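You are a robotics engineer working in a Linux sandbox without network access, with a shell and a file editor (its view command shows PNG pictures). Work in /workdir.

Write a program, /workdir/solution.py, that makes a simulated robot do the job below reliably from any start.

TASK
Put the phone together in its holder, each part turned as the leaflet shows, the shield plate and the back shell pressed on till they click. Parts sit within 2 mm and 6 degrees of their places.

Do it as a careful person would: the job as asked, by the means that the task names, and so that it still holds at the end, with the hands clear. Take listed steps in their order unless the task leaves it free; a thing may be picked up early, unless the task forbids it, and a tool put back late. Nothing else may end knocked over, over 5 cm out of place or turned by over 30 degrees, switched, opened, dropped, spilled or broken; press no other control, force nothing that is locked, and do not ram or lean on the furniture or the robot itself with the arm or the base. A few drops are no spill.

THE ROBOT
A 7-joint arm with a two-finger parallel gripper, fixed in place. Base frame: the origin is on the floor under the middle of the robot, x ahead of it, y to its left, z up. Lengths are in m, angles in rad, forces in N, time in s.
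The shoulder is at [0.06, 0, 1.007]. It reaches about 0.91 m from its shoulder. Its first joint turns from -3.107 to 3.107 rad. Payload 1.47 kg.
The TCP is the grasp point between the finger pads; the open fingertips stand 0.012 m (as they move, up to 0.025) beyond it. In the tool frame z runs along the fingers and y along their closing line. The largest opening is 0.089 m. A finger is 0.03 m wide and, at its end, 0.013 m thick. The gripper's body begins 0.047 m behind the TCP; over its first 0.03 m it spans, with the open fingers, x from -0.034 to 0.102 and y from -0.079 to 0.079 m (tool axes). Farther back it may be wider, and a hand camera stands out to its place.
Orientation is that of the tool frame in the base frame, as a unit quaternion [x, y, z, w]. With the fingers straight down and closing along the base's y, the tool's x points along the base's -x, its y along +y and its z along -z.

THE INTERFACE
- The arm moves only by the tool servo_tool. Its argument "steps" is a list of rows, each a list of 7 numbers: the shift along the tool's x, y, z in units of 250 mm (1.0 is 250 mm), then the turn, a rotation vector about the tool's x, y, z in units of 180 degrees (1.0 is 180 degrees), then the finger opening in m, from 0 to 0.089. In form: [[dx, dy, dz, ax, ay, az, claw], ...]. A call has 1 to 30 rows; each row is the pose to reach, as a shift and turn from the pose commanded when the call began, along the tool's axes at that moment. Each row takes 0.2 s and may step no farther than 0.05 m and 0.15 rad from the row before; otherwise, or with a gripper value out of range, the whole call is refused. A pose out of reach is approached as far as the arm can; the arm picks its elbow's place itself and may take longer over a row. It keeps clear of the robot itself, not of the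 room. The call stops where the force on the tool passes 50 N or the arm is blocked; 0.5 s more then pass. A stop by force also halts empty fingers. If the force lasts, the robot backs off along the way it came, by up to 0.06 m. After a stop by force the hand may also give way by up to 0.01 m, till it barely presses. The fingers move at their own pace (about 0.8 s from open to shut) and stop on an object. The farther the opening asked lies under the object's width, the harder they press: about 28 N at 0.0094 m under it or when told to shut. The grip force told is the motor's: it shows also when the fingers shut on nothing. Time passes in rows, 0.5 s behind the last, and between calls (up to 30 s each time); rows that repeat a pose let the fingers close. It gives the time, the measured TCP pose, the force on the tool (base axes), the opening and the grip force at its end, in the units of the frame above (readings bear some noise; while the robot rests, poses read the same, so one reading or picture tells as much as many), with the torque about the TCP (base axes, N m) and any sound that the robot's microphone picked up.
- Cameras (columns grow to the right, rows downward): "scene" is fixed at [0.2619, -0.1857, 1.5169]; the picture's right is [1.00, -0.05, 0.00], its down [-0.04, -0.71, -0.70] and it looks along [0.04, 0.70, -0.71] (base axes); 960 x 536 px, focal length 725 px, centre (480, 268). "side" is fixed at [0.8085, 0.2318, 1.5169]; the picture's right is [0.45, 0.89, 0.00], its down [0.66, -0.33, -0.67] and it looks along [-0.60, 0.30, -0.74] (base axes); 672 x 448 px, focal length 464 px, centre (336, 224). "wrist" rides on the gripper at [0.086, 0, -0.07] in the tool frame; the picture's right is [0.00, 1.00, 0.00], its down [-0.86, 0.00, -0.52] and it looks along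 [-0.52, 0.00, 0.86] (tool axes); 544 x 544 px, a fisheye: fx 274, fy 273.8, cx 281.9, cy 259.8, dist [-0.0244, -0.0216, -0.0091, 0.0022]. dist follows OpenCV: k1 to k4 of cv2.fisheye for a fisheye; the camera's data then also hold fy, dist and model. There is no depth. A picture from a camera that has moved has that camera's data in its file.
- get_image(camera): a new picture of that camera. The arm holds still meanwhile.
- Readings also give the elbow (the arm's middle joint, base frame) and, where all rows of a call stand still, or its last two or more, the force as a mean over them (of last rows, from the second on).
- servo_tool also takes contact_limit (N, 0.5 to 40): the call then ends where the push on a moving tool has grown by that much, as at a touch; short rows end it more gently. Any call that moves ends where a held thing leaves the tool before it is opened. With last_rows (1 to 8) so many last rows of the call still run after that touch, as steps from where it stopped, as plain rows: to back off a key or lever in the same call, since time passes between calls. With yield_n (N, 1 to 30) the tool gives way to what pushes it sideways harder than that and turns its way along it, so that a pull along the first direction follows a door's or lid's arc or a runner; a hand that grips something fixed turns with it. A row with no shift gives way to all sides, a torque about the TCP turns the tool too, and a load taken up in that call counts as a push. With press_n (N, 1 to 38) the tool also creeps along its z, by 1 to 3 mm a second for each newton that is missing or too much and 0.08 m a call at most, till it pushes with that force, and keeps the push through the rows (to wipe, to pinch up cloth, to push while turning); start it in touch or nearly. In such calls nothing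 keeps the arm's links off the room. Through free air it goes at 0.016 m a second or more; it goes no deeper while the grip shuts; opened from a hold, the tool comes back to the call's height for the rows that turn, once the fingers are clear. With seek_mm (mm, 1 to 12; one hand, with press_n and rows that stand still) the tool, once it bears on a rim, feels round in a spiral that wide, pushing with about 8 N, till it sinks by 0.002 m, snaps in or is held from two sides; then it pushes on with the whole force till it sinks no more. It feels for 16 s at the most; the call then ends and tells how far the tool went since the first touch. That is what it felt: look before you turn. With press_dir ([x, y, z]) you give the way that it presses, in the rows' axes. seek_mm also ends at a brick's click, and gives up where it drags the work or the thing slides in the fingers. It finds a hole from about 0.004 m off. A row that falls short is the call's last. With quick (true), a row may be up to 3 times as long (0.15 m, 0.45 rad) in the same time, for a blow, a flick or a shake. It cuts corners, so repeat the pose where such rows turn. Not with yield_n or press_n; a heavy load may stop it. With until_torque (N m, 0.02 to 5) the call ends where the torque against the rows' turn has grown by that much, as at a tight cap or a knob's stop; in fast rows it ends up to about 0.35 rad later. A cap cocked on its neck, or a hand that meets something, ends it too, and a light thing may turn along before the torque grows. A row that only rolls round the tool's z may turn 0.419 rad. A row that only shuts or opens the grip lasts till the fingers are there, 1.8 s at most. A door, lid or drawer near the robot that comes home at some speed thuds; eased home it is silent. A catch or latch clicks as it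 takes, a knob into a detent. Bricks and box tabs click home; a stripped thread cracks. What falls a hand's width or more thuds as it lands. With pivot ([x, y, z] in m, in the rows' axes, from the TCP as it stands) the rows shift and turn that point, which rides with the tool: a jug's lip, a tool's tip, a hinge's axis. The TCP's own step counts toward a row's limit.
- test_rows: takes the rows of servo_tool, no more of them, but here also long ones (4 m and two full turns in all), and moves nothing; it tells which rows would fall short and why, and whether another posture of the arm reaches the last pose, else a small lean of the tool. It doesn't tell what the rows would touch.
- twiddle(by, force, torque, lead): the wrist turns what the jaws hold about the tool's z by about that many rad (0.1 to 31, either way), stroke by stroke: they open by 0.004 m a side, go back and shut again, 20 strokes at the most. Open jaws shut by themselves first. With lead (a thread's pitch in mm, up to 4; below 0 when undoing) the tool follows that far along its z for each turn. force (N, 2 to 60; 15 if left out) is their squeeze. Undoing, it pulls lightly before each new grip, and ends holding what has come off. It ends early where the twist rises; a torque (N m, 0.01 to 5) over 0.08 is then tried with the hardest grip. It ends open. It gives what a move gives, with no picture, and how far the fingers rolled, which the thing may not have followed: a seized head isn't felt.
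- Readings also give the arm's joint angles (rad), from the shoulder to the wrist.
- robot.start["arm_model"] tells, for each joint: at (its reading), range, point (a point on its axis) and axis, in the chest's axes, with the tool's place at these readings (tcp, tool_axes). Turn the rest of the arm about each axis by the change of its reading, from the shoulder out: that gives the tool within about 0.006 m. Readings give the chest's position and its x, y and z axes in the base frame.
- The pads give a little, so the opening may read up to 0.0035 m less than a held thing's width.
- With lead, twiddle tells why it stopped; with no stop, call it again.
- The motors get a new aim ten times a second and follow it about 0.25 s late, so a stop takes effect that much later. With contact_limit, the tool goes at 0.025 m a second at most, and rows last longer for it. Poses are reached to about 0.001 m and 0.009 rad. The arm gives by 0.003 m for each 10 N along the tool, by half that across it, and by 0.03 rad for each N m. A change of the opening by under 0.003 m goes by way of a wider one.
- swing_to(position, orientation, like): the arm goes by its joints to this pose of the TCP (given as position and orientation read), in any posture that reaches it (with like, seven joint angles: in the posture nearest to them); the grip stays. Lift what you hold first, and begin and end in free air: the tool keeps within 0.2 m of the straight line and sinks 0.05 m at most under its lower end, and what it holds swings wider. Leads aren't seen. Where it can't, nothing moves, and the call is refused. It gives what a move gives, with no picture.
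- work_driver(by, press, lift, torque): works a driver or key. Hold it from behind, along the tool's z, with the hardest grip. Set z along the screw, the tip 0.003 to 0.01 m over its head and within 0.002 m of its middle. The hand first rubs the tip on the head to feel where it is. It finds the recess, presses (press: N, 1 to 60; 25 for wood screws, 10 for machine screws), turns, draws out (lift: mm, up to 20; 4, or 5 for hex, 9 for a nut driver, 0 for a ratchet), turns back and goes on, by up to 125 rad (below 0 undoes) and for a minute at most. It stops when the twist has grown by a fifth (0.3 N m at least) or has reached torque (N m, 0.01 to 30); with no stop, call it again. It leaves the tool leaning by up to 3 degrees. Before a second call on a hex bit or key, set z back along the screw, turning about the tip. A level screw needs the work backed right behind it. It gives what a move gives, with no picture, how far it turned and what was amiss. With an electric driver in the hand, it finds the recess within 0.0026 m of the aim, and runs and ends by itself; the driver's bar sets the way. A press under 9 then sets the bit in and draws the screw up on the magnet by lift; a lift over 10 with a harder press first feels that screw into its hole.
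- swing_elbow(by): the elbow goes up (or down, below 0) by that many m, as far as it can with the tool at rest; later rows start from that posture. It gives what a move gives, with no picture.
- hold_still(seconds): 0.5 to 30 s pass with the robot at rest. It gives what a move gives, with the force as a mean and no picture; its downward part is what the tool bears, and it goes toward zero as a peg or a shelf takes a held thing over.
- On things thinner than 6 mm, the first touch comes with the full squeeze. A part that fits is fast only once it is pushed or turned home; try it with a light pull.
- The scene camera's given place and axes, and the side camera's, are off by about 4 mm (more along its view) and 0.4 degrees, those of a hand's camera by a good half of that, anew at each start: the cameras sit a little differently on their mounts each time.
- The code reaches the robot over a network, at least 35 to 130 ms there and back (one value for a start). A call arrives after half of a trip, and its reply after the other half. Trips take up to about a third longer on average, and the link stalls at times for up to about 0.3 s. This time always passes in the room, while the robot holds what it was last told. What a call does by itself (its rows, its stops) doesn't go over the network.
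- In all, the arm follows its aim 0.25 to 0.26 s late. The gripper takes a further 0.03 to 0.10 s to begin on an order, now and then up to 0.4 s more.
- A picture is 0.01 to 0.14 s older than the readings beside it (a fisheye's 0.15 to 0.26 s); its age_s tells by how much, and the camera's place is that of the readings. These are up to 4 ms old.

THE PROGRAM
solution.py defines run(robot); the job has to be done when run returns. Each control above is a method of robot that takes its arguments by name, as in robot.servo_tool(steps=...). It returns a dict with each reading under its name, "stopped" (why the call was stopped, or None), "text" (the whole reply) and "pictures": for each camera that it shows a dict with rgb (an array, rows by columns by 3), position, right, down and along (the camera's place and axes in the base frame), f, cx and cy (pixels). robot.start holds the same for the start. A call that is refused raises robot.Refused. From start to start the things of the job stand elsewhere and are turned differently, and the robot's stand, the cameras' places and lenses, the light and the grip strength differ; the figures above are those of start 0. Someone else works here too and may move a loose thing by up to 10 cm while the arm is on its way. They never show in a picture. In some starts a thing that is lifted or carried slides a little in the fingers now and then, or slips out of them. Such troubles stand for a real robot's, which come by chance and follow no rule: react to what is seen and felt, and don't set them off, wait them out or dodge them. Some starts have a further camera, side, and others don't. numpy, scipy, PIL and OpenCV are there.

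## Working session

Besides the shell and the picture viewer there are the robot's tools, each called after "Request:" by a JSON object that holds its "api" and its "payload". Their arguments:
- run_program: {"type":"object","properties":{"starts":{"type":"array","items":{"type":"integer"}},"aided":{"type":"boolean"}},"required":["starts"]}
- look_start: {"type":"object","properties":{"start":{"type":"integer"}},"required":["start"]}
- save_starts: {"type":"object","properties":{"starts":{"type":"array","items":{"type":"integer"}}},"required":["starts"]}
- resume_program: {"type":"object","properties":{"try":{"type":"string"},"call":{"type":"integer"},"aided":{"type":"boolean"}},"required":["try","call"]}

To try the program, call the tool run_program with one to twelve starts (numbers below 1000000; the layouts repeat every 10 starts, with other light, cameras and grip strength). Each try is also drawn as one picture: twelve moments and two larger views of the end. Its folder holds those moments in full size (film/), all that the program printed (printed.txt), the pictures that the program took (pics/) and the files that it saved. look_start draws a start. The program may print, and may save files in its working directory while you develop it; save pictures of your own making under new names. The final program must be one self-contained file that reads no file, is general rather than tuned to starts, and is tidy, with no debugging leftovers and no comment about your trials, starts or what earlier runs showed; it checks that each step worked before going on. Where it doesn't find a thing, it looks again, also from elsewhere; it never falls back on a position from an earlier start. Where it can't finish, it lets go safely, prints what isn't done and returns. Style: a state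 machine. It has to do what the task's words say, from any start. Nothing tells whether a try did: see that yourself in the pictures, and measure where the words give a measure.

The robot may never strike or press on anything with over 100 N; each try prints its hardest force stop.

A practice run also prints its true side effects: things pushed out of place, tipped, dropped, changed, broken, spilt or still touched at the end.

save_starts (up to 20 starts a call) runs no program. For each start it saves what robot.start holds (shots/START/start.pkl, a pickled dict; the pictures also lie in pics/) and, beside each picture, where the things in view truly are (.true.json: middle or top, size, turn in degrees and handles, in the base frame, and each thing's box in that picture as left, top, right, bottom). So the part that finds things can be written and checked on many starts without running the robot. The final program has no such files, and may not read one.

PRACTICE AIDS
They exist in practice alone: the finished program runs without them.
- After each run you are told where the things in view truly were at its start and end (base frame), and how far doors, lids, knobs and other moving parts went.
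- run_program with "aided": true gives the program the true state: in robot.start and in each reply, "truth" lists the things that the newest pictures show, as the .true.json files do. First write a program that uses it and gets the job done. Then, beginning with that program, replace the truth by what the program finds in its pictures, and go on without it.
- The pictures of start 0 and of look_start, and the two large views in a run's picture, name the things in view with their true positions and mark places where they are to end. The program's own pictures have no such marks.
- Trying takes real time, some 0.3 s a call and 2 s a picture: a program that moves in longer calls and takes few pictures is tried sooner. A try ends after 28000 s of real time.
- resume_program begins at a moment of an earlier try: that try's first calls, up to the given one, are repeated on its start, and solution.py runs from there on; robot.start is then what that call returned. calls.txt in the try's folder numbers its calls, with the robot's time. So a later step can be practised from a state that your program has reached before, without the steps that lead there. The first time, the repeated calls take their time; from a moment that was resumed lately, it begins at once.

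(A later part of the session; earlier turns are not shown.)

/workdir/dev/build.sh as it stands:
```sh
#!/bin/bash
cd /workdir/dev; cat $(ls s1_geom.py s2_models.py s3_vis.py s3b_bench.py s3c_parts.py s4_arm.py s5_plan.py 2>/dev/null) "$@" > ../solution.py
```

```bash
cd /workdir/dev; cat s2_models.py s3b_bench.py s7_dev.py
```

```text
# ---------------------------------------------------------------------------- the kit

def disc(material, x, y, radius, z0, z1):
    return material, x - radius, x + radius, y - radius, y + radius, z0, z1, radius


def block(material, x, y, length, width, z0, z1, radius=0.0):
    return material, x - length / 2, x + length / 2, y - width / 2, y + width / 2, z0, z1, radius


# Usual colour of each material where the trays read 140, and the spread of its log brightness.
TRAY_GREY = 140.0
COLOURS = {
    "black": ((58, 58, 58), 0.33), "glass": ((38, 38, 44), 0.35), "blue": ((47, 76, 130), 0.2),
    "brass": ((115, 108, 84), 0.35), "gold": ((165, 138, 72), 0.3), "green": ((51, 83, 63), 0.25),
    "mesh": ((145, 145, 143), 0.25), "navy": ((66, 78, 145), 0.3), "red": ((180, 78, 74), 0.22),
    "silver": ((171, 170, 167), 0.18), "slate": ((61, 77, 121), 0.2), "steel": ((140, 140, 138), 0.42),
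    "violet": ((60, 65, 116), 0.22), "white": ((228, 218, 210), 0.2), "yellow": ((218, 162, 49), 0.2),
    "mat": ((52, 122, 145), 0.3), "tray": ((135, 135, 135), 0.2), "shade": ((85, 85, 85), 0.35),
    "floor": ((115, 115, 117), 0.35)}

# Parts are drawn as they lie in the phone: x along it, away from its cameras, and z up.
SHAPES = {
    "logic board": Shape([
        block("green", 0, 0, 33.5, 37.9, 0, 0.9, 4), ("steel", -14.47, 4.0, -16.59, 1.82, 0.9, 2.3, 0),
        ("steel", -14.41, -3.02, 4.95, 15.77, 0.9, 2.3, 0), ("black", 0.13, 8.92, 6.01, 14.96, 0.9, 2.0, 0),
        ("gold", 11.55, 14.51, -3.11, 5.72, 0.9, 1.9, 0), ("gold", 11.55, 14.51, -15.11, -6.28, 0.9, 1.9, 0)]),
    "camera block": Shape([
        block("steel", 0, 0, 25.5, 11.34, 0, 4.55, 0.8),
        *[disc("black", x, 0, 3.56, 4.55, 5.2) for x in (-8.42, 0, 8.42)],
        *[disc("glass", x, 0, 2.3, 5.22, 5.22) for x in (-8.42, 0, 8.42)]]),
    "port board": Shape([
        block("blue", 0, 0, 20, 38, 0, 0.75, 4.2), ("steel", 2.65, 9.59, 2.76, 11.02, 0.75, 1.7, 0),
        ("gold", -8.02, -5.14, -11.9, -2.03, 0.75, 1.65, 0)]),
    "coin motor": Shape([disc("brass", 0, 0, 4.95, 0, 3.3), disc("black", 0, 0, 3.84, 3.5, 3.5)]),
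    "loudspeaker": Shape([
        block("black", 0, 0, 19.9, 37.9, 0, 2.45, 4), ("silver", -6.05, 5.9, -14.93, 0.91, 2.47, 2.47, 0),
        ("mesh", -4.76, 4.61, -13.64, -0.38, 2.49, 2.49, 0), ("gold", -7.03, -3.04, 12.54, 15.51, 2.47, 2.47, 0),
        ("gold", -7.03, -3.04, 8.03, 10.99, 2.47, 2.47, 0)]),
    "pouch cell": Shape([
        block("black", 0, 0, 65, 51.8, 0, 3.9, 1.75), ("yellow", -32.33, -23.96, -24.5, 24.5, 3.92, 3.92, 0),
        ("white", 10.11, 28.55, -20.05, -6.03, 3.92, 3.92, 0), ("mesh", 11.08, 26.73, -19.1, -7.06, 3.94, 3.94, 0)]),
    "shield plate": Shape([
        ("slate", -62.1, -20, -26.15, 13.62, 0, 0.85, 4.2), ("slate", -62.1, -20, 0, 13.62, 0, 0.85, 0),
        ("slate", -30.39, 42.25, -26.15, 26.15, 0, 0.85, 0), ("black", 30, 62.1, -26.15, 26.15, 0, 0.83, 4.2),
        ("steel", -25.99, 42.25, -25.26, 25.26, 0.87, 0.87, 0), disc("violet", -38.92, 0, 5.83, 0.87, 0.87)]),
    "back shell": Shape([
        block("navy", 0, 0, 131.9, 60, 0, 3.7, 7.9), ("black", -58.64, -30.74, 13.74, 26.41, 3.7, 4.0, 5),
        disc("white", -53.15, 9.03, 1.87, 3.72, 3.72), disc("violet", -39.15, 0, 5.9, 3.72, 3.72)]),
    "sim carrier": Shape([
        ("red", -7.52, 7.52, -13.39, 13.49, 0, 1.2, 2.5), ("red", -8.35, 8.35, -13.49, -12.15, -0.6, 2.0, 0),
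        ("white", -4.43, 4.43, -5.17, 7.25, 1.22, 1.22, 0), ("gold", -3.57, 3.57, -3.15, 5.33, 1.24, 1.24, 0)])}
ORDER = list(SHAPES)
LOGIC, CAMERA, PORT, MOTOR, SPEAKER, CELL, SHIELD, SHELL, SIM = ORDER
CLIPPED = SHIELD, SHELL

# The most misfit that a true match of each part leaves.
MISFIT_LIMIT = {LOGIC: 0.55, CAMERA: 0.48, PORT: 0.62, MOTOR: 0.62, SPEAKER: 0.42, CELL: 0.68, SHIELD: 0.65,
                SHELL: 0.68, SIM: 0.45}
FRAME_MISFIT_LIMIT = 0.6

# Places in the phone, from the middle of the frame's underside.
SEATS = {LOGIC: (-45.2, -7.05, 3.99), CAMERA: (-44.55, 20.23, 1.88), PORT: (51.9, -7.05, 2.03),
         MOTOR: (52.15, 19.5, 3.3), SPEAKER: (51.9, -7.05, 3.7), CELL: (6.78, 0, 2.03),
         SHIELD: (0, 0, 6.8), SHELL: (0, 0, 4.85), SIM: (-45.8, -17.85, 1.5)}
SHELL_HOLLOW, RIB_HEIGHT = 3.0, 6.72
SLOT_WALL, SIM_LET_GO, SIM_NOSE = -29.8, -16.5, np.array([0, 13.49, 0.6])
FRAME = Shape([
    block("rim", 0, 0, 131.74, 59.82, 0, 4.85, 8.1), block("hole", 0, 0, 124.96, 53.22, 0, 0, 4.3),
    block("lip", 0, 0, 128.38, 56.72, 4.85, 7.78, 6.4), block("hole", 0, 0, 124.96, 53.22, 0, 0, 4.3),
    ("logic floor", -62.48, -27.93, -26.61, 12.5, 3.99, 3.99, 3.0),
    ("rib", -62.48, -27.93, -26.61, 12.5, 3.89, 3.89, 0),
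    ("camera floor", -62.48, -27.93, 12.5, 26.61, 1.88, 1.88, 0),
    ("cell floor", -27.93, 41.35, -26.61, 26.61, 2.03, 2.03, 0),
    ("port floor", 41.35, 62.48, -26.61, 14.04, 2.03, 2.03, 0),
    ("rib", -27.93, -26.6, -26.61, 26.61, 1, 6.72, 0), ("rib", 40.16, 41.35, -26.61, 26.61, 1, 6.72, 0),
    ("rib", -62.48, -27.93, 12.5, 13.85, 1, 6.72, 0),
    ("rib", -62.48, -58.16, 13.85, 26.61, 1, 6.83, 0), ("rib", -30.95, -27.93, 13.85, 26.61, 1, 6.83, 0),
    ("rib", 41.35, 62.48, 12.5, 26.61, 1, 6.72, 0), ("hole", 46.68, 57.61, 14.04, 24.97, 0, 0, 0),
    ("motor floor", 46.68, 57.61, 14.04, 24.97, 3.79, 3.79, 0)])

# The mat and what stands on it, each from the middle of the mat's surface under it.
MAT_SIZE, HOLDER_SIZE = (660, 340), (170, 84)
FRAME_HEIGHT, TRAY_HEIGHT, STAND_HEIGHT = 26.5, 2.5, 11.5
HOLDER = Shape([
    block("steel", 0, 0, *HOLDER_SIZE, 0, 4, 6), block("steel", 0, 0, 146, 46, 4, 20),
    *[block("black", x, y, 7.5, 6, 4, 31.8) for x, y in ((-48, 33), (0, 33), (48, 33), (-26, -33), (48, -33))],
    *[block("black", x, 0, 7, 31, 20, 31.8) for x in (-69.5, 69.5)]])
TRAYS = {
    (150, 200): {LOGIC: (-45, 65, 23.6, 26.5), CAMERA: (40, 65, 17.9, 8), PORT: (-45, -8, 14, 26.6),
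                 SPEAKER: (40, -8, 14, 26.6), MOTOR: (-45, -75, 7, 7), SIM: (40, -75, 9.2, 17)},
    (150, 250): {SHELL: (0, 92, 100, 40), SHIELD: (0, -2, 95, 26), CELL: (0, -92, 50, 38)}}


# ---------------------------------------------------------------------------- the hand

HAND_CAMERA = shift(85.7, 0, -70) @ turn("y", -31.16) @ turn("z", 90)
LENS_CIRCLE, PALM_EDGE = 1.02, 0.56
WIDE_OPEN, MOST_SWIVEL = 89.0, 168.0
SHOULDER, WRIST_BEHIND, WRIST_ASIDE = np.array([60.0, 0.0, 1007.0]), 246.8, 76.0
UPPER_ARM, FOREARM, FOREARM_KINK = 297.6, 351.1, 12.75
STILL, SPRING = 5, 0.3


def tip_reach(opening):
    """How far the fingertips stand beyond the TCP."""
    return float(np.interp(opening, [0, 10, 20, 40, 60, 75, 89], [24.6, 25.0, 25.1, 24.0, 21.0, 17.1, 12.0]))


def hand_silhouette(opening):
    """Boxes in the tool's axes that cover the fingers in the hand camera's picture."""
    tip, half = tip_reach(opening), opening / 2
    return [box for side in (-1, 1) for box in (
        ((-16, side * (half - 0.2), tip - 40), (16, side * (half + 8), tip + 0.6)),
        ((-16, side * (half + 4), tip - 40), (16, side * (half + 15), tip - 10)),
        ((-15, side * (half - 1), -50), (15, side * (half + 30), tip - 40)))]


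# ---------------------------------------------------------------------------- finding the bench

def from_above(view, centre, half, pitch):
    """Colours of a level square in rows along y, and where the view shows it."""
    axis = np.arange(-int(half / pitch), int(half / pitch) + 1) * pitch
    points = np.stack([*np.meshgrid(axis, axis), np.zeros((len(axis),) * 2)], -1) + centre
    return view.sample(apply(inverse(view.camera), points))


def mat_map(view, centre, half, pitch):
    """1 where a level square has the mat's colour, -1 where it has another, 0 where it is unseen."""
    rgb, clear = from_above(view, centre, half, pitch)
    _, red, blue = np.moveaxis(hues(rgb), -1, 0)
    return np.where((red < -0.35) & (blue > -0.05) & (blue < 0.42), 1, -1).astype(np.float32) * clear


def find_rectangle(signs, centre, half, pitch, size, border):
    """The best place for a rectangle that is 1 inside and -1 round about, and its score up to 1."""
    reach = np.ceil((np.hypot(*size) / 2 + border) / pitch)
    x, y = np.meshgrid(*[np.arange(-reach, reach + 1) * pitch] * 2)
    best = (-1.0, None)
    for yaw in np.arange(0, 180, 3.0):
        along, across = apply(turn("z", -yaw), np.stack([x, y, 0 * x], -1))[..., :2].transpose(2, 0, 1)
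        outside = np.maximum(np.abs(along) - size[0] / 2, np.abs(across) - size[1] / 2)
        inner, outer = (outside < 0) & (outside > -1.5 * border), (outside > 0) & (outside < border)
        kernel = (inner / inner.sum() - outer / outer.sum()).astype(np.float32) / 2
        _, score, _, (column, row) = cv2.minMaxLoc(cv2.filter2D(signs, -1, kernel, borderType=cv2.BORDER_CONSTANT))
        if score > best[0]:
            best = score, pose(centre + [column * pitch - half, row * pitch - half, 0]) @ turn("z", yaw)
    return best


def find_mat(views):
    """The mat lies at the height where the views agree on it. Returns its pose or None."""
    def agreement(height):
        maps = np.array([mat_map(view, height * UP, 1000, 10) for view in views])
        votes, against = (maps > 0).sum(0), (maps < 0).sum(0)
        return (votes > 1).sum() / (((votes > 0) & (votes + against > 1)).sum() + 100)

    centre = max(np.arange(500, 1000, 5), key=agreement) * UP
    signs = np.sign(sum(mat_map(view, centre, 1000, 8) for view in views) + 0.5 * np.max(
        [mat_map(view, centre, 1000, 8) > 0 for view in views], 0)).astype(np.float32)
    score, mat = find_rectangle(signs, centre, 1000, 8, MAT_SIZE, 25)
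    return mat if score > 0.4 else None


def find_plates(views, mat):
    """Rough poses of the holder and the trays by their sizes; those not seen are left out."""
    centre = mat[:3, 3]
    signs = -np.sign(sum(mat_map(view, centre, 420, 3) for view in views))
    found = {size: find_rectangle(signs, centre, 420, 3, size, 12) for size in (HOLDER_SIZE, *TRAYS)}
    return {size: where for size, (score, where) in found.items() if score > 0.6}


def tray_shape(size, stands=()):
    return Shape([block("tray", 0, 0, *size, 0, TRAY_HEIGHT, 6),
                  *[block("tray", *stand, TRAY_HEIGHT, STAND_HEIGHT) for stand in stands]])


class Bench:
    """Where the frame, the trays and the parts are. A part whose place is unknown is not in `parts`."""

    def __init__(self, mat, frame):
        self.frame = frame
        self.level = frame[2, 3] - FRAME_HEIGHT
        self.mat = pose([*mat[:2, 3], self.level]) @ turn("z", heading(mat))
        self.trays, self.stands, self.parts = {}, {}, {}

    def add_tray(self, size, rough, views):
        facing = heading(self.frame) + wrap(2 * (heading(rough) - heading(self.frame))) / 2
        rough = pose([*rough[:2, 3], self.level]) @ turn("z", facing)
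        tray, _ = refine(tray_shape(size), rough, views, (6, 2.5), (rough, [10, 10, 0.01, 1e-4, 1e-4, 0.1]), rounds=5)
        self.trays[size] = tray_shape(size, TRAYS[size].values()), tray
        self.stands.update({name: tray @ shift(x, y, STAND_HEIGHT) for name, (x, y, _, _) in TRAYS[size].items()})

    def seat(self, name):
        return self.frame @ shift(*SEATS[name])

    def in_frame(self, placed):
        x, y, z = apply(inverse(self.frame), placed[:3, 3])
        return abs(x) < FRAME.high[0] and abs(y) < FRAME.high[1] and z > -2

    def things(self, without=None):
        """Shapes and poses of all that is known to be on the mat."""
        return [(HOLDER, self.frame @ shift(z=-FRAME_HEIGHT)), (FRAME, self.frame), *self.trays.values(),
                *[(SHAPES[name], where) for name, where in self.parts.items() if name != without]]


class Relief:
    """The heights of all that is known on the bench, in a square about a centre."""

    def __init__(self, bench, centre, half, without=None, pitch=0.5):
        self.centre, self.pitch, self.count = np.array([*centre[:2], 0.0]), pitch, int(half / pitch)
        self.heights = np.full((2 * self.count + 1,) * 2, bench.level, np.float32)
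        for shape, where in bench.things(without):
            local = pose(-self.centre - bench.level * UP) @ where
            if np.linalg.norm(local[:2, 3]) < 1.42 * half + np.linalg.norm(shape.size) / 2:
                self.heights = np.maximum(self.heights, draw_flat(shape, local, half, pitch)[1] + bench.level)
        self.grown = {0: self.heights}

    @property
    def points(self):
        axis = np.arange(-self.count, self.count + 1) * self.pitch
        return np.stack([*np.meshgrid(axis, axis), self.heights], -1) + self.centre

    def at(self, points, margin=0):
        """The greatest height within a margin of each point; the least, if the margin is below 0."""
        if margin not in self.grown:
            round_about = cv2.getStructuringElement(cv2.MORPH_ELLIPSE, (2 * round(abs(margin) / self.pitch) + 1,) * 2)
            self.grown[margin] = (cv2.dilate if margin > 0 else cv2.erode)(self.heights, round_about)
        cells = np.clip((points - self.centre)[..., :2] / self.pitch + self.count + 0.5, 0, 2 * self.count).astype(int)
        return self.grown[margin][cells[..., 1], cells[..., 0]]




# ---- DEV ONLY
import pickle,time,traceback
np.set_printoptions(precision=2,suppress=True,linewidth=170)
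WF=pose((283,467,0))@turn('z',-45)
def wp(T): p=apply(inverse(WF),T[:3,3]); return f'({p[0]:.1f},{p[1]:.1f},{p[2]-700:.1f}|{wrap(heading(T)+45):.0f}/{lean(T):.0f})'
def rel(A,B): return twist(inverse(A)@B)*[1,1,1,57.3,57.3,57.3]
LOG=open('log.txt','w'); _print=print; CALLS=[0]; PICS=[0]
def log(*a): _print(*a,file=LOG,flush=True)
def print(*a): log('>>',*a)
_fit,_locate,_plan,_seated=fit,locate,plan_grip,seated; DEPTH=[0]
def fit(bench,name,guess,views,spread=None,coarse=True):
    r=_fit(bench,name,guess,views,spread,coarse)
    if not DEPTH[0]: log('    fit',len(views),wp(r[0]),f'q{r[1]:.2f}',rel(guess,r[0]))
    return r
def locate(bench,name,*a,**k):
    DEPTH[0]+=1; r=_locate(bench,name,*a,**k); DEPTH[0]-=1; log('    locate',name,r if r is None else wp(r)); return r
def plan_grip(bench,name,*a):
    g=_plan(bench,name,*a)
    log('    plan',g and f'f{wrap(facing_of(g.tool)+45):.0f} t{tilt_of(g.tool):.0f} r{roll_of(g.tool):.0f} a{apply(g.held,SHAPES[name].middle)[0]:.0f} d{g.depth:.1f} o{g.opening-g.width:.0f} > {wp(g.target)}'); return g
def seated(bench,name):
    r=_seated(bench,name)
    if bench.in_frame(bench.parts[name]): log('    SEAT',name,r,np.array(seat_error(bench,name)),rel(bench.seat(name),bench.parts[name]))
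    return r
_send,_look,_grip,_settle,_push=Hand.send,Hand.look,Hand.grip,Hand.settle,Hand.push
def send(h,path,**o):
    r=_send(h,path,**o)
    if not r: log('    STOP',h.reading['stopped'] or [l[:200] for l in h.reading['text'].split('\n') if 'reach' in l],wp(h.pose),h.force,np.array(h.reading['joint angles']))
    elif np.abs(h.force).max()>12: log('    FORCE',h.force,wp(h.pose))
    if h.reading.get('heard'): TRACE.append('*'+str(h.reading['heard']).replace('snap','S').replace('pop','P')); log('    heard',h.reading.get('heard'),round(h.tip_height,1),h.force)
    return r
def look(h):
    v=_look(h); PICS[0]+=1; pickle.dump((v.data,v.mount,h.opening,h.gain,h.pose),open(f'v{PICS[0]:03d}.pkl','wb')); return v
def grip(h,claw,rest=1):
    r=_grip(h,claw,rest); log(f'    grip {claw:.1f} -> {h.opening:.1f} {h.reading["grasp_force"]}N tip {h.tip_height:.1f}',h.force); return r
def settle(h,goal,*a):
    t=h.reading['clock']; r=_settle(h,goal,*a); log('    settle',r,rel(goal,h.pose),h.force,f'{h.reading["clock"]-t:.0f}s'); return r
def push(h,*a):
    r=_push(h,*a); log('    push',r,wp(h.pose),round(h.tip_height,1),h.force); return r
_rub=Hand.rub
def rub(h,*a):
    r=_rub(h,*a); log('    rub',a[0],r,wp(h.pose),round(h.tip_height,1),h.force); return r
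Hand.rub=rub
Hand.send,Hand.look,Hand.grip,Hand.settle,Hand.push=send,look,grip,settle,push
class Counting:
    def __init__(s,r): s.r=r; s.start=r.start; s.Refused=r.Refused
    def __getattr__(s,k):
        CALLS[0]+=1; return getattr(s.r,k)
def snapshot(A,state):
    d={k:v for k,v in A.__dict__.items() if k not in('hand','wide_views','bench','grip') and not callable(v)}
    d['bench']=A.bench and {k:({z:t[1] for z,t in v.items()} if k=='trays' else v) for k,v in A.bench.__dict__.items()}
    d['grip']=A.grip and dict(A.grip.__dict__); d['hand']={k:v for k,v in A.hand.__dict__.items() if k not in('robot','reading')}; d['state']=state
    pickle.dump(d,open(f's{CALLS[0]:04d}_{state}.pkl','wb'))
def restore(A,path):
    d=pickle.load(open(path,'rb')); b,g,h,state=[d.pop(k) for k in('bench','grip','hand','state')]; A.__dict__.update(d); A.hand.__dict__.update(h)
    if b: A.bench=Bench.__new__(Bench); A.bench.__dict__.update(b); A.bench.trays={z:(tray_shape(z,TRAYS[z].values()),t) for z,t in b['trays'].items()}
    A.grip=g and Grip(**g); return getattr(A,state)
TRACE=[]
def traced(A,k):
    f=getattr(Assembly,k)
    def g():
        log(f'{k} {A.name} call {CALLS[0]} pic {PICS[0]+1} t{A.hand.reading["clock"]:.0f}'); snapshot(A,k)
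        if k=='next_part': TRACE.append('|'+str(A.name)[:3]+':')
        elif k!='part_done': TRACE.append({'inspect':'i','pick':'p','set_down':'s','lay_in':'l','nudge':'n'}.get(k,'<'+k+'>'))
        return f(A)
    g.__name__=k; return g
RESUME=None
def run(robot):
    robot=Counting(robot)
    if RESUME: robot.start=dict(robot.start,pictures={c:robot.r.get_image(camera=c)['pictures'][c] for c in('scene','wrist')})
    A=Assembly(robot)
    for k in STATES: setattr(A,k,traced(A,k))
    if RESUME: A.find_bench=restore(A,RESUME)
    if 'hook' in globals(): hook(A)
    try: A.run()
    except Exception: _print(traceback.format_exc()[-700:]); log(traceback.format_exc())
    _print(''.join(TRACE),'LEFT' if A.left else 'OK',A.left[:1],f'cpu {time.process_time():.0f}')
STATES=[k for k in 'find_bench calibrate survey next_part inspect search pick back_off lost set_down lay_in press insert push_home part_done finish nudge shove review recover'.split() if hasattr(Assembly,k)]
```

```bash
cd /workdir/dev; ./build.sh s6_main.py s7_dev.py; python -c "import ast;ast.parse(open('/workdir/solution.py').read())"
```

```text
(no output)
```

Request:
{"api": "run_program", "payload": {"starts": [140,141,142,143,144,145,146,147,148,149]}}

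```text
start 140: the program ran to its end; ended at 972 s after 603 calls; force stops 0; side effects: none; picture: runs/045_start140/film.png
truly, at the start (base frame, m): logic board middle [0.143, 0.658, 0.753], turned -49.0 degrees; camera block middle [0.187, 0.601, 0.751], turned -46.0 degrees; port board middle [0.086, 0.616, 0.755], turned -34.0 degrees; coin motor middle [0.094, 0.557, 0.747], turned -21.0 degrees; small loudspeaker middle [0.144, 0.578, 0.752], turned -66.0 degrees; pouch cell middle [0.341, 0.236, 0.756], turned -45.0 degrees; sim carrier middle [0.075, 0.518, 0.746], turned -43.0 degrees; shield plate middle [0.41, 0.303, 0.755], turned -44.0 degrees; back shell middle [0.471, 0.366, 0.756], turned -45.0 degrees; empty phone frame middle [0.283, 0.467, 0.772], turned -45.0 degrees
truly, at the end (base frame, m): logic board middle [0.246, 0.494, 0.774], turned -45.0 degrees; camera block middle [0.265, 0.513, 0.774], turned -46.0 degrees; port board middle [0.315, 0.425, 0.772], turned -44.0 degrees; small loudspeaker middle [0.315, 0.425, 0.774], turned -45.0 degrees; pouch cell middle [0.288, 0.462, 0.773], turned -45.0 degrees; sim carrier middle [0.237, 0.487, 0.771], turned -45.0 degrees; shield plate middle [0.283, 0.467, 0.776], turned -45.0 degrees; back shell middle [0.283, 0.467, 0.776], turned -45.0 degrees; empty phone frame middle [0.283, 0.467, 0.772], turned -45.0 degrees; leaflet middle [0.418, 0.727, 0.873], turned -59.0 degrees
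<find_bench><calibrate><survey>|log:ipsipli|cam:ipsipsipli|por:ipli|coi:ipsipli|lou:ipsipli|pou:ipli|shi:iplin*Si|bac:iplin*Si|sim:ipsip<insert><push_home>|Non:<finish> OK [] cpu 114

start 141: the program ran to its end; ended at 961 s after 608 calls; force stops 0; side effects: none; picture: runs/045_start141/film.png
truly, at the start (base frame, m): logic board middle [0.133, 0.666, 0.755], turned -43.0 degrees; camera block middle [0.123, 0.597, 0.748], turned -43.0 degrees; port board middle [0.083, 0.62, 0.755], turned -45.0 degrees; small loudspeaker middle [0.143, 0.56, 0.755], turned -45.0 degrees; pouch cell middle [0.337, 0.235, 0.756], turned -44.0 degrees; sim carrier middle [0.106, 0.509, 0.751], turned -37.0 degrees; shield plate middle [0.411, 0.297, 0.755], turned -56.0 degrees; back shell middle [0.472, 0.366, 0.756], turned -45.0 degrees; empty phone frame middle [0.283, 0.467, 0.772], turned -45.0 degrees; leaflet middle [0.458, 0.656, 0.873], turned -47.0 degrees
truly, at the end (base frame, m): logic board middle [0.246, 0.494, 0.774], turned -45.0 degrees; port board middle [0.315, 0.425, 0.772], turned -45.0 degrees; small loudspeaker middle [0.315, 0.425, 0.774], turned -46.0 degrees; pouch cell middle [0.288, 0.462, 0.773], turned -45.0 degrees; sim carrier middle [0.238, 0.487, 0.771], turned -45.0 degrees; shield plate middle [0.283, 0.467, 0.776], turned -45.0 degrees; back shell middle [0.283, 0.467, 0.776], turned -45.0 degrees; empty phone frame middle [0.283, 0.467, 0.772], turned -45.0 degrees; leaflet middle [0.458, 0.656, 0.873], turned -47.0 degrees
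<find_bench><calibrate><survey>|log:ipli|cam:ipsipli|por:ipli|coi:ipi<search>ipsipli|lou:ipli|pou:ipli|shi:iplin*Si|bac:iplini|sim:ipsip<insert><push_home>|Non:<finish> OK [] cpu 104

start 142: the program ran to its end; ended at 891 s after 585 calls; force stops 0; side effects: none; picture: runs/045_start142/film.png
truly, at the start (base frame, m): logic board middle [0.134, 0.672, 0.755], turned -45.0 degrees; camera block middle [0.131, 0.603, 0.748], turned -73.0 degrees; port board middle [0.082, 0.62, 0.755], turned -45.0 degrees; coin motor middle [0.094, 0.578, 0.747], turned -44.0 degrees; small loudspeaker middle [0.143, 0.56, 0.755], turned -45.0 degrees; pouch cell middle [0.346, 0.234, 0.756], turned -48.0 degrees; sim carrier middle [0.057, 0.545, 0.746], turned -47.0 degrees; shield plate middle [0.403, 0.307, 0.755], turned -53.0 degrees; back shell middle [0.473, 0.359, 0.756], turned -45.0 degrees; empty phone frame middle [0.283, 0.467, 0.772], turned -45.0 degrees
truly, at the end (base frame, m): logic board middle [0.246, 0.494, 0.774], turned -45.0 degrees; camera block middle [0.266, 0.513, 0.774], turned -45.0 degrees; port board middle [0.315, 0.425, 0.772], turned -44.0 degrees; small loudspeaker middle [0.315, 0.425, 0.774], turned -45.0 degrees; pouch cell middle [0.288, 0.462, 0.773], turned -45.0 degrees; sim carrier middle [0.238, 0.487, 0.771], turned -45.0 degrees; shield plate middle [0.283, 0.467, 0.776], turned -45.0 degrees; back shell middle [0.283, 0.467, 0.776], turned -45.0 degrees; empty phone frame middle [0.283, 0.467, 0.772], turned -45.0 degrees; leaflet middle [0.396, 0.708, 0.873], turned -47.0 degrees
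<find_bench><calibrate><survey>|log:iplini|cam:ipsiplini|por:ipli|coi:ipsipli|lou:ipli|pou:ipli|shi:iplin*Si|bac:iplini|sim:ipsip<insert><push_home>|Non:<finish> OK [] cpu 87

start 143: the program ran to its end; ended at 925 s after 569 calls; force stops 0; side effects: none; picture: runs/045_start143/film.png
truly, at the start (base frame, m): logic board middle [0.142, 0.649, 0.752], turned -64.0 degrees; camera block middle [0.185, 0.601, 0.748], turned -49.0 degrees; port board middle [0.082, 0.62, 0.755], turned -45.0 degrees; coin motor middle [0.057, 0.576, 0.747], turned -46.0 degrees; small loudspeaker middle [0.123, 0.558, 0.751], turned -7.0 degrees; pouch cell middle [0.343, 0.23, 0.756], turned -50.0 degrees; sim carrier middle [0.095, 0.512, 0.755], turned -45.0 degrees; shield plate middle [0.405, 0.299, 0.755], turned -45.0 degrees; back shell middle [0.471, 0.366, 0.756], turned -45.0 degrees
truly, at the end (base frame, m): logic board middle [0.246, 0.494, 0.774], turned -45.0 degrees; camera block middle [0.266, 0.513, 0.774], turned -45.0 degrees; port board middle [0.315, 0.425, 0.772], turned -45.0 degrees; small loudspeaker middle [0.315, 0.425, 0.774], turned -44.0 degrees; pouch cell middle [0.288, 0.462, 0.773], turned -45.0 degrees; sim carrier middle [0.238, 0.487, 0.771], turned -45.0 degrees; shield plate middle [0.283, 0.467, 0.776], turned -45.0 degrees; back shell middle [0.283, 0.467, 0.776], turned -45.0 degrees; empty phone frame middle [0.283, 0.467, 0.772], turned -45.0 degrees; leaflet middle [0.396, 0.731, 0.873], turned -54.0 degrees
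<find_bench><calibrate><survey>|log:ipsipli|cam:ipsipli|por:ipli|coi:ipsipli|lou:ipsipli|pou:ipli|shi:iplin*Si|bac:iplini|sim:ip<insert><push_home>|Non:<finish> OK [] cpu 115

start 144: the program ran to its end; ended at 1011 s after 627 calls; force stops 0; side effects: none; picture: runs/045_start144/film.png
truly, at the start (base frame, m): logic board middle [0.134, 0.672, 0.755], turned -45.0 degrees; camera block middle [0.166, 0.636, 0.748], turned -56.0 degrees; port board middle [0.082, 0.62, 0.755], turned -45.0 degrees; coin motor middle [0.188, 0.607, 0.75], turned -41.0 degrees; small loudspeaker middle [0.142, 0.58, 0.751], turned -47.0 degrees; pouch cell middle [0.342, 0.229, 0.756], turned -51.0 degrees; sim carrier middle [0.081, 0.566, 0.746], turned -49.0 degrees; shield plate middle [0.405, 0.313, 0.755], turned -47.0 degrees; back shell middle [0.471, 0.366, 0.756], turned -45.0 degrees; empty phone frame middle [0.283, 0.467, 0.772], turned -45.0 degrees
truly, at the end (base frame, m): logic board middle [0.246, 0.494, 0.774], turned -45.0 degrees; camera block middle [0.266, 0.513, 0.774], turned -46.0 degrees; port board middle [0.315, 0.425, 0.772], turned -46.0 degrees; small loudspeaker middle [0.315, 0.425, 0.774], turned -45.0 degrees; pouch cell middle [0.288, 0.462, 0.773], turned -45.0 degrees; sim carrier middle [0.238, 0.487, 0.771], turned -45.0 degrees; shield plate middle [0.283, 0.467, 0.776], turned -45.0 degrees; back shell middle [0.283, 0.467, 0.776], turned -45.0 degrees; empty phone frame middle [0.283, 0.467, 0.772], turned -45.0 degrees; leaflet middle [0.432, 0.662, 0.873], turned -41.0 degrees
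<find_bench><calibrate><survey>|log:ipli|cam:ipsipli|por:ipli|coi:ipsipsipli|lou:ipsipli|pou:ipli|shi:iplin*Si|bac:iplin*Si|sim:ipsip<insert><push_home>|Non:<finish> OK [] cpu 118

start 145: the program ran to its end; ended at 970 s after 632 calls; force stops 0; side effects: none; picture: runs/045_start145/film.png
truly, at the start (base frame, m): logic board middle [0.144, 0.661, 0.754], turned -44.0 degrees; camera block middle [0.175, 0.59, 0.748], turned -39.0 degrees; port board middle [0.081, 0.618, 0.755], turned -40.0 degrees; coin motor middle [0.077, 0.559, 0.747], turned -68.0 degrees; small loudspeaker middle [0.133, 0.57, 0.751], turned -45.0 degrees; pouch cell middle [0.341, 0.236, 0.756], turned -45.0 degrees; sim carrier middle [0.095, 0.512, 0.755], turned -45.0 degrees; shield plate middle [0.402, 0.294, 0.755], turned -42.0 degrees; back shell middle [0.469, 0.37, 0.756], turned -46.0 degrees; empty phone frame middle [0.283, 0.467, 0.772], turned -45.0 degrees; leaflet middle [0.487, 0.664, 0.873], turned -37.0 degrees
truly, at the end (base frame, m): logic board middle [0.246, 0.494, 0.774], turned -45.0 degrees; camera block middle [0.266, 0.512, 0.774], turned -45.0 degrees; port board middle [0.315, 0.425, 0.772], turned -46.0 degrees; coin motor middle [0.334, 0.444, 0.774], turned -72.0 degrees; small loudspeaker middle [0.315, 0.425, 0.774], turned -45.0 degrees; pouch cell middle [0.288, 0.462, 0.773], turned -45.0 degrees; sim carrier middle [0.238, 0.487, 0.771], turned -45.0 degrees; shield plate middle [0.283, 0.467, 0.776], turned -45.0 degrees; back shell middle [0.283, 0.467, 0.776], turned -45.0 degrees; empty phone frame middle [0.283, 0.467, 0.772], turned -45.0 degrees; leaflet middle [0.487, 0.664, 0.873], turned -37.0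 degrees
<find_bench><calibrate><survey>|log:ipsipli|cam:ipsipli|por:ipli|coi:ipsipli|lou:ipsipli|pou:ipli|shi:iplin*Si|bac:iplini|sim:ip<insert><push_home>|Non:<finish> OK [] cpu 107

start 146: the program ran to its end; ended at 910 s after 535 calls; force stops 0; side effects: none; picture: runs/045_start146/film.png
truly, at the start (base frame, m): logic board middle [0.134, 0.672, 0.755], turned -45.0 degrees; camera block middle [0.125, 0.603, 0.748], turned -36.0 degrees; port board middle [0.082, 0.62, 0.755], turned -45.0 degrees; coin motor middle [0.035, 0.573, 0.756], turned -45.0 degrees; small loudspeaker middle [0.179, 0.622, 0.751], turned -41.0 degrees; pouch cell middle [0.34, 0.242, 0.756], turned -42.0 degrees; sim carrier middle [0.08, 0.564, 0.746], turned -52.0 degrees; shield plate middle [0.416, 0.297, 0.755], turned -43.0 degrees; back shell middle [0.471, 0.366, 0.756], turned -45.0 degrees; empty phone frame middle [0.283, 0.467, 0.772], turned -45.0 degrees
truly, at the end (base frame, m): logic board middle [0.246, 0.494, 0.774], turned -45.0 degrees; camera block middle [0.266, 0.513, 0.774], turned -45.0 degrees; port board middle [0.315, 0.425, 0.772], turned -45.0 degrees; small loudspeaker middle [0.315, 0.425, 0.774], turned -45.0 degrees; pouch cell middle [0.287, 0.462, 0.773], turned -45.0 degrees; sim carrier middle [0.237, 0.487, 0.771], turned -45.0 degrees; shield plate middle [0.283, 0.467, 0.776], turned -45.0 degrees; back shell middle [0.283, 0.467, 0.776], turned -45.0 degrees; empty phone frame middle [0.283, 0.467, 0.772], turned -45.0 degrees; leaflet middle [0.449, 0.667, 0.873], turned -46.0 degrees
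<find_bench><calibrate><survey>|log:ipli|cam:ipsiplinini|por:ipli|coi:ipli|lou:ipsipli|pou:ipli|shi:iplin*Si|bac:iplin*Si|sim:ipsip<insert><push_home>|Non:<finish> OK [] cpu 89

start 147: the program ran to its end; ended at 858 s after 577 calls; force stops 0; side effects: none; picture: runs/045_start147/film.png
truly, at the start (base frame, m): logic board middle [0.125, 0.664, 0.755], turned -39.0 degrees; camera block middle [0.161, 0.627, 0.748], turned -42.0 degrees; port board middle [0.082, 0.62, 0.755], turned -45.0 degrees; coin motor middle [0.046, 0.575, 0.747], turned -52.0 degrees; small loudspeaker middle [0.144, 0.56, 0.755], turned -41.0 degrees; pouch cell middle [0.341, 0.236, 0.756], turned -45.0 degrees; sim carrier middle [0.078, 0.553, 0.746], turned -63.0 degrees; shield plate middle [0.401, 0.299, 0.755], turned -38.0 degrees; back shell middle [0.471, 0.366, 0.756], turned -45.0 degrees; empty phone frame middle [0.283, 0.467, 0.772], turned -45.0 degrees
truly, at the end (base frame, m): logic board middle [0.246, 0.494, 0.774], turned -45.0 degrees; camera block middle [0.266, 0.513, 0.774], turned -45.0 degrees; port board middle [0.315, 0.425, 0.772], turned -45.0 degrees; small loudspeaker middle [0.315, 0.425, 0.774], turned -44.0 degrees; pouch cell middle [0.287, 0.462, 0.773], turned -45.0 degrees; sim carrier middle [0.238, 0.487, 0.771], turned -45.0 degrees; shield plate middle [0.283, 0.467, 0.776], turned -45.0 degrees; back shell middle [0.283, 0.467, 0.776], turned -45.0 degrees; empty phone frame middle [0.283, 0.467, 0.772], turned -45.0 degrees; leaflet middle [0.417, 0.695, 0.873], turned -52.0 degrees
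<find_bench><calibrate><survey>|log:ipli|cam:ipsipli|por:ipli|coi:ipsipli|lou:ipli|pou:ipli|shi:iplin*Si|bac:iplin*Si|sim:ipsip<insert><push_home>|Non:<finish> OK [] cpu 78

start 148: the program ran to its end; ended at 919 s after 605 calls; force stops 0; side effects: none; picture: runs/045_start148/film.png
truly, at the start (base frame, m): logic board middle [0.125, 0.668, 0.755], turned -50.0 degrees; camera block middle [0.148, 0.621, 0.748], turned -67.0 degrees; port board middle [0.084, 0.619, 0.755], turned -45.0 degrees; small loudspeaker middle [0.145, 0.554, 0.755], turned -50.0 degrees; pouch cell middle [0.346, 0.233, 0.756], turned -50.0 degrees; sim carrier middle [0.085, 0.529, 0.746], turned -27.0 degrees; shield plate middle [0.414, 0.304, 0.755], turned -46.0 degrees; back shell middle [0.464, 0.372, 0.756], turned -43.0 degrees; empty phone frame middle [0.283, 0.467, 0.772], turned -45.0 degrees
truly, at the end (base frame, m): logic board middle [0.247, 0.494, 0.774], turned -45.0 degrees; camera block middle [0.266, 0.512, 0.774], turned -45.0 degrees; port board middle [0.315, 0.425, 0.772], turned -46.0 degrees; small loudspeaker middle [0.315, 0.425, 0.774], turned -45.0 degrees; pouch cell middle [0.288, 0.462, 0.773], turned -45.0 degrees; sim carrier middle [0.238, 0.487, 0.771], turned -45.0 degrees; shield plate middle [0.283, 0.467, 0.776], turned -45.0 degrees; back shell middle [0.283, 0.467, 0.776], turned -45.0 degrees; empty phone frame middle [0.283, 0.467, 0.772], turned -45.0 degrees; leaflet middle [0.486, 0.68, 0.873], turned -41.0 degrees
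<find_bench><calibrate><survey>|log:ipli|cam:ipsipli|por:ipli|coi:ipsipli|lou:ipli|pou:ipli|shi:iplin*Si|bac:iplini|sim:i<search>ipsip<insert><push_home>|Non:<finish> OK [] cpu 89

start 149: the program ran to its end; ended at 1013 s after 664 calls; force stops 0; side effects: none; picture: runs/045_start149/film.png
truly, at the start (base frame, m): logic board middle [0.145, 0.645, 0.751], turned -44.0 degrees; camera block middle [0.207, 0.617, 0.748], turned -47.0 degrees; port board middle [0.078, 0.616, 0.755], turned -46.0 degrees; coin motor middle [0.109, 0.584, 0.747], turned -41.0 degrees; small loudspeaker middle [0.143, 0.561, 0.755], turned -34.0 degrees; pouch cell middle [0.347, 0.235, 0.756], turned -40.0 degrees; sim carrier middle [0.073, 0.554, 0.746], turned -24.0 degrees; shield plate middle [0.407, 0.306, 0.755], turned -47.0 degrees; back shell middle [0.471, 0.366, 0.756], turned -45.0 degrees; empty phone frame middle [0.283, 0.467, 0.772], turned -45.0 degrees; leaflet middle [0.425, 0.673, 0.873], turned -49.0 degrees
truly, at the end (base frame, m): logic board middle [0.247, 0.494, 0.774], turned -45.0 degrees; port board middle [0.315, 0.425, 0.772], turned -45.0 degrees; small loudspeaker middle [0.315, 0.425, 0.774], turned -45.0 degrees; pouch cell middle [0.288, 0.462, 0.773], turned -45.0 degrees; shield plate middle [0.283, 0.467, 0.776], turned -45.0 degrees; back shell middle [0.283, 0.467, 0.776], turned -45.0 degrees; empty phone frame middle [0.283, 0.467, 0.772], turned -45.0 degrees; leaflet middle [0.425, 0.673, 0.873], turned -49.0 degrees
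<find_bench><calibrate><survey>|log:ipsiplinini|cam:ipsipli|por:ipli|coi:ipsipli|lou:ipli|pou:ipli|shi:iplin*Si|bac:iplin*Si|sim:ipsip<insert><push_home>|Non:<finish> OK [] cpu 99
```

View /workdir/runs/045_start149/film.png

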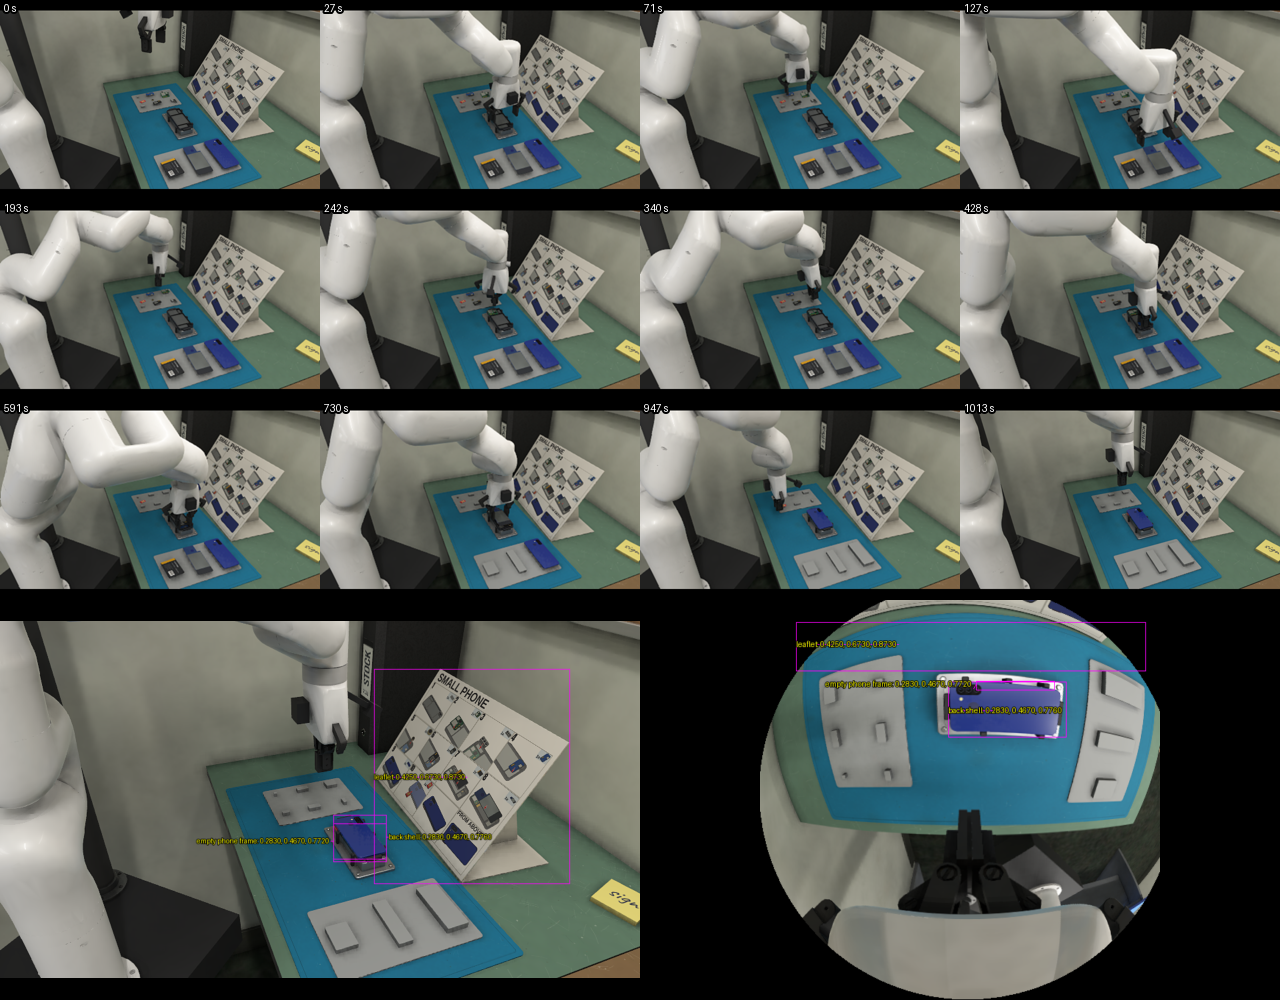

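```bash
cd /workdir; for s in 140 141 142 143 144 145 146 147 148 149; do echo "== $s"; grep -E "STOP|FORCE|slipped|heard" runs/045_start$s/log.txt | cut -c1-170 | head -12; done; ls runs/045_start149 | grep -v pkl
```

```text
== 140
    STOP stopped in row 5: the force on the tool changed by as much as was asked; the commanded pose now lies on the row's line, as far along as the tool got (-186.5,23.9
    STOP stopped in row 5: the force on the tool changed by as much as was asked; the commanded pose now lies on the row's line, as far along as the tool got (-164.6,39.3
    heard snap 776.5 [ 0.5 -0.1  1.8]
    heard snap 777.8 [ 0.2 -0.4  2.6]
== 141
    heard snap 776.3 [ 0.3 -0.6  2.1]
    STOP stopped in row 5: the force on the tool changed by as much as was asked; the commanded pose now lies on the row's line, as far along as the tool got (-174.9,-101
== 142
    heard snap 776.4 [ 0.3 -0.5  2.7]
    STOP stopped in row 5: the force on the tool changed by as much as was asked; the commanded pose now lies on the row's line, as far along as the tool got (-165.2,-99.
== 143
    heard snap 776.5 [-0.1 -1.1  2.3]
== 144
    STOP stopped in row 5: the force on the tool changed by as much as was asked; the commanded pose now lies on the row's line, as far along as the tool got (-162.6,-33.
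    heard snap 776.5 [-1.7 -0.2  2.9]
    heard snap 778.0 [-0.2  0.8  2.1]
    STOP stopped in row 5: the force on the tool changed by as much as was asked; the commanded pose now lies on the row's line, as far along as the tool got (-164.7,-99.
== 145
    STOP stopped in row 5: the force on the tool changed by as much as was asked; the commanded pose now lies on the row's line, as far along as the tool got (-248.9,-100
    heard snap 776.4 [0.2 0.8 2.9]
    STOP stopped in row 6: the force on the tool changed by as much as was asked; the commanded pose now lies on the row's line, as far along as the tool got (-164.9,-124
== 146
    heard snap 776.6 [0.5 0.1 1.1]
    heard snap 778.0 [ 0.2 -0.3  1.8]
    STOP stopped in row 5: the force on the tool changed by as much as was asked; the commanded pose now lies on the row's line, as far along as the tool got (-164.5,-101
== 147
    STOP stopped in row 5: the force on the tool changed by as much as was asked; the commanded pose now lies on the row's line, as far along as the tool got (-242.7,-101
    heard snap 776.5 [-0.4 -0.5  2.3]
    heard snap 777.9 [ 0.2 -0.1  2.4]
    STOP stopped in row 5: the force on the tool changed by as much as was asked; the commanded pose now lies on the row's line, as far along as the tool got (-164.6,-101
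== 148
    heard snap 776.6 [-0.3 -1.2  1.9]
    STOP stopped in row 5: the force on the tool changed by as much as was asked; the commanded pose now lies on the row's line, as far along as the tool got (-167.7,-100
== 149
    STOP stopped in row 5: the force on the tool changed by as much as was asked; the commanded pose now lies on the row's line, as far along as the tool got (-164.5,45.5
    heard snap 776.6 [-0.9  0.1  1.9]
    heard snap 778.3 [-0.8 -0.6 -0.1]
    STOP stopped in row 6: the force on the tool changed by as much as was asked; the commanded pose now lies on the row's line, as far along as the tool got (-212.2,-87.
calls.txt
film
film.png
log.txt
pics
printed.txt
solution.py
```

```bash
cd /workdir/dev; ./build.sh s6_main.py; cp ../solution.py ../final_candidate_2.py
cat eng.py; grep -n -B3 -A6 "STOP" ../runs/045_start145/log.txt | cut -c1-330 | head -40; grep -n -A8 "pick coin" ../runs/045_start145/log.txt | cut -c1-200
```

```text
import pickle,time,sys,json,os
for _f in ['s1_geom.py','s2_models.py','s3_vis.py','s3b_bench.py','s3c_parts.py','s4_arm.py','s5_plan.py']:
    if os.path.exists('/workdir/dev/'+_f): exec(compile(open('/workdir/dev/'+_f).read(),_f,'exec'))
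from viz import mont,save,gam,grid
WF=pose((283,467,0))@turn('z',-45)
def lv(s,n,mount=None,run='005'):
    d=pickle.load(open(f'/workdir/runs/{run}_start{s}/{n}.pkl','rb')); v=View(d['pictures']['wrist'],mount,d['read']['grip_width']*1000); v.read=d['read']; return v
def u8(x): return np.clip(x,0,255).astype(np.uint8)
def orth(v,T,x0,x1,y0,y1,res):
    xs=np.arange(x0,x1,res)+res/2; ys=np.arange(y1,y0,-res)-res/2
    P=np.stack([*np.meshgrid(xs,ys),np.zeros((len(ys),len(xs)))],-1)
    return v.sample(apply(inverse(v.camera)@T,P))
def gridmm(im,x0,x1,y0,y1,res,step=5): return grid(im,x0/1e3,x1/1e3,y0/1e3,y1/1e3,res/1e3,step/1e3)
from PIL import Image
import glob
np.set_printoptions(precision=2,suppress=True,linewidth=170)
def lp(f,mount=None,opening=89):
    d=json.load(open(f[:-4]+'.json')); d['rgb']=np.array(Image.open(f).convert('RGB')); return View(d,mount,opening)
def wt(T): return twist(inverse(WF)@T)*[1,1,1,57.3,57.3,57.3]
def wp(T): p=apply(inverse(WF),T[:3,3]); return f'({p[0]:.1f},{p[1]:.1f},{p[2]-700:.1f}|{wrap(heading(T)+45):.0f}/{lean(T):.0f})'
def lview(run,k):
    d,m,o,g,p=pickle.load(open(f'/workdir/runs/{run}/v{k:03d}.pkl','rb')); v=View(d,m,o,g); v.tool=p; return v
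def lsnap(run,call):
    f=sorted(glob.glob(f'/workdir/runs/{run}/s{call:04d}_*.pkl'))[0]; d=pickle.load(open(f,'rb')); b=d['bench']
    B=Bench.__new__(Bench); B.__dict__.update(b); B.trays={z:(tray_shape(z,TRAYS[z].values()),t) for z,t in b['trays'].items()}; return B,d
def rel(A,B): return twist(inverse(A)@B)*[1,1,1,57.3,57.3,57.3]
94-    push True (-210.6,-80.5,70.1|-180/180) 745.0 [ 1.  -0.8  5.5]
95-    grip 4.9 -> 10.6 16.6N tip 745.0 [-0.2 -0.1  6.7]
96-set_down coin motor call 268 pic 48 t451
97:    STOP stopped in row 5: the force on the tool changed by as much as was asked; the commanded pose now lies on the row's line, as far along as the tool got (-248.9,-100.3,79.1|180/180) [ 0.  -0.4  0.4] [ 0.79  0.92  1.02  1.74 -0.91  1.02 -0.2 ]
98-    settle True [ 0.47 -0.53  0.4   0.09  0.06  0.11] [ 0.3  0.2 -0.5] 2s
99-    grip 15.6 -> 15.6 0.1N tip 754.0 [-0.2 -0.5  0.5]
100-inspect coin motor call 276 pic 48 t462
101-    fit 2 (-251.0,-102.2,54.1|-11/6) q0.24 [ -1.09  -1.12   0.63  -3.33   5.37 -10.67]
102-pick coin motor call 283 pic 50 t474
103-    plan f90 t0 r-0 a0 d11.2 o9 > (51.8,19.0,71.8|0/0)
--
219-pick sim carrier call 566 pic 93 t899
220-    plan f90 t0 r-0 a22 d10.3 o7 > (-46.0,-18.6,70.0|0/0)
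221-    fit 1 (-165.0,-101.4,53.5|0/0) q0.28 [ 0.01 -0.13  0.01 -0.03  0.   -0.02]
222:    STOP stopped in row 6: the force on the tool changed by as much as was asked; the commanded pose now lies on the row's line, as far along as the tool got (-164.9,-124.7,70.2|90/180) [ 1.1 -0.7 -0.5] [ 1.15  0.43  0.38  2.13 -0.27  0.62  0.94]
223-    settle True [-0.53  0.54 -0.12  0.    0.   -0.  ] [-0.2 -0.1 -0.7] 0s
224-    grip 8.7 -> 17.3 21.4N tip 745.4 [-1.3  0.6  0.1]
225-    fit 1 (-164.9,-101.3,53.6|1/1) q0.38 [-0.38 -0.02  0.06 -1.15 -0.    0.69]
226-insert sim carrier call 575 pic 95 t911
227-    fit 1 (-45.2,-48.5,71.1|-0/1) q0.36 [ 0.04  0.12 -0.04 -0.51  0.05 -0.21]
228-    settle True [ 0.31 -0.26  0.13 -0.13  0.25 -0.16] [-1.1 -0.1 -0.7] 11s
90:pick coin motor call 252 pic 47 t430
91-    plan f-180 t0 r-0 a0 d3.5 o7 > (-249.9,-101.1,53.5|-0/0)
92-    fit 1 (-210.9,-80.7,44.5|-104/0) q0.30 [ 0.44  0.09 -0.   -0.01 -0.   -0.9 ]
93-    settle False [-0.26 -0.33 -0.59  0.   -0.   -0.1 ] [0.8 0.2 4.4] 7s
94-    push True (-210.6,-80.5,70.1|-180/180) 745.0 [ 1.  -0.8  5.5]
95-    grip 4.9 -> 10.6 16.6N tip 745.0 [-0.2 -0.1  6.7]
96-set_down coin motor call 268 pic 48 t451
97-    STOP stopped in row 5: the force on the tool changed by as much as was asked; the commanded pose now lies on the row's line, as far along as the tool got (-248.9,-100.3,79.1|180/180) [ 0.  -0.4
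98-    settle True [ 0.47 -0.53  0.4   0.09  0.06  0.11] [ 0.3  0.2 -0.5] 2s
--
102:pick coin motor call 283 pic 50 t474
103-    plan f90 t0 r-0 a0 d11.2 o9 > (51.8,19.0,71.8|0/0)
104-    fit 1 (-250.5,-102.6,53.5|-11/0) q0.34 [ 0.36 -0.41 -0.    0.    0.   -0.03]
105-    settle True [-0.21 -0.07 -0.04 -0.19  0.17  0.1 ] [-1.  -0.6  0.3] 1s
106-    grip 1.9 -> 10.5 19.1N tip 746.0 [-0.2 -0.5  0.2]
107-    fit 1 (-250.1,-102.5,53.5|0/0) q0.27 [ 0.11 -0.35 -0.    0.13  0.03 -0.  ]
108-lay_in coin motor call 292 pic 52 t488
109-    fit 1 (51.8,16.9,89.0|0/0) q0.30 [-0.03  0.   -0.06  0.13 -0.21  0.  ]
110-    settle True [-0.12 -0.26 -0.4  -0.06 -0.06 -0.05] [-0.6  0.1 -0.1] 16s
```

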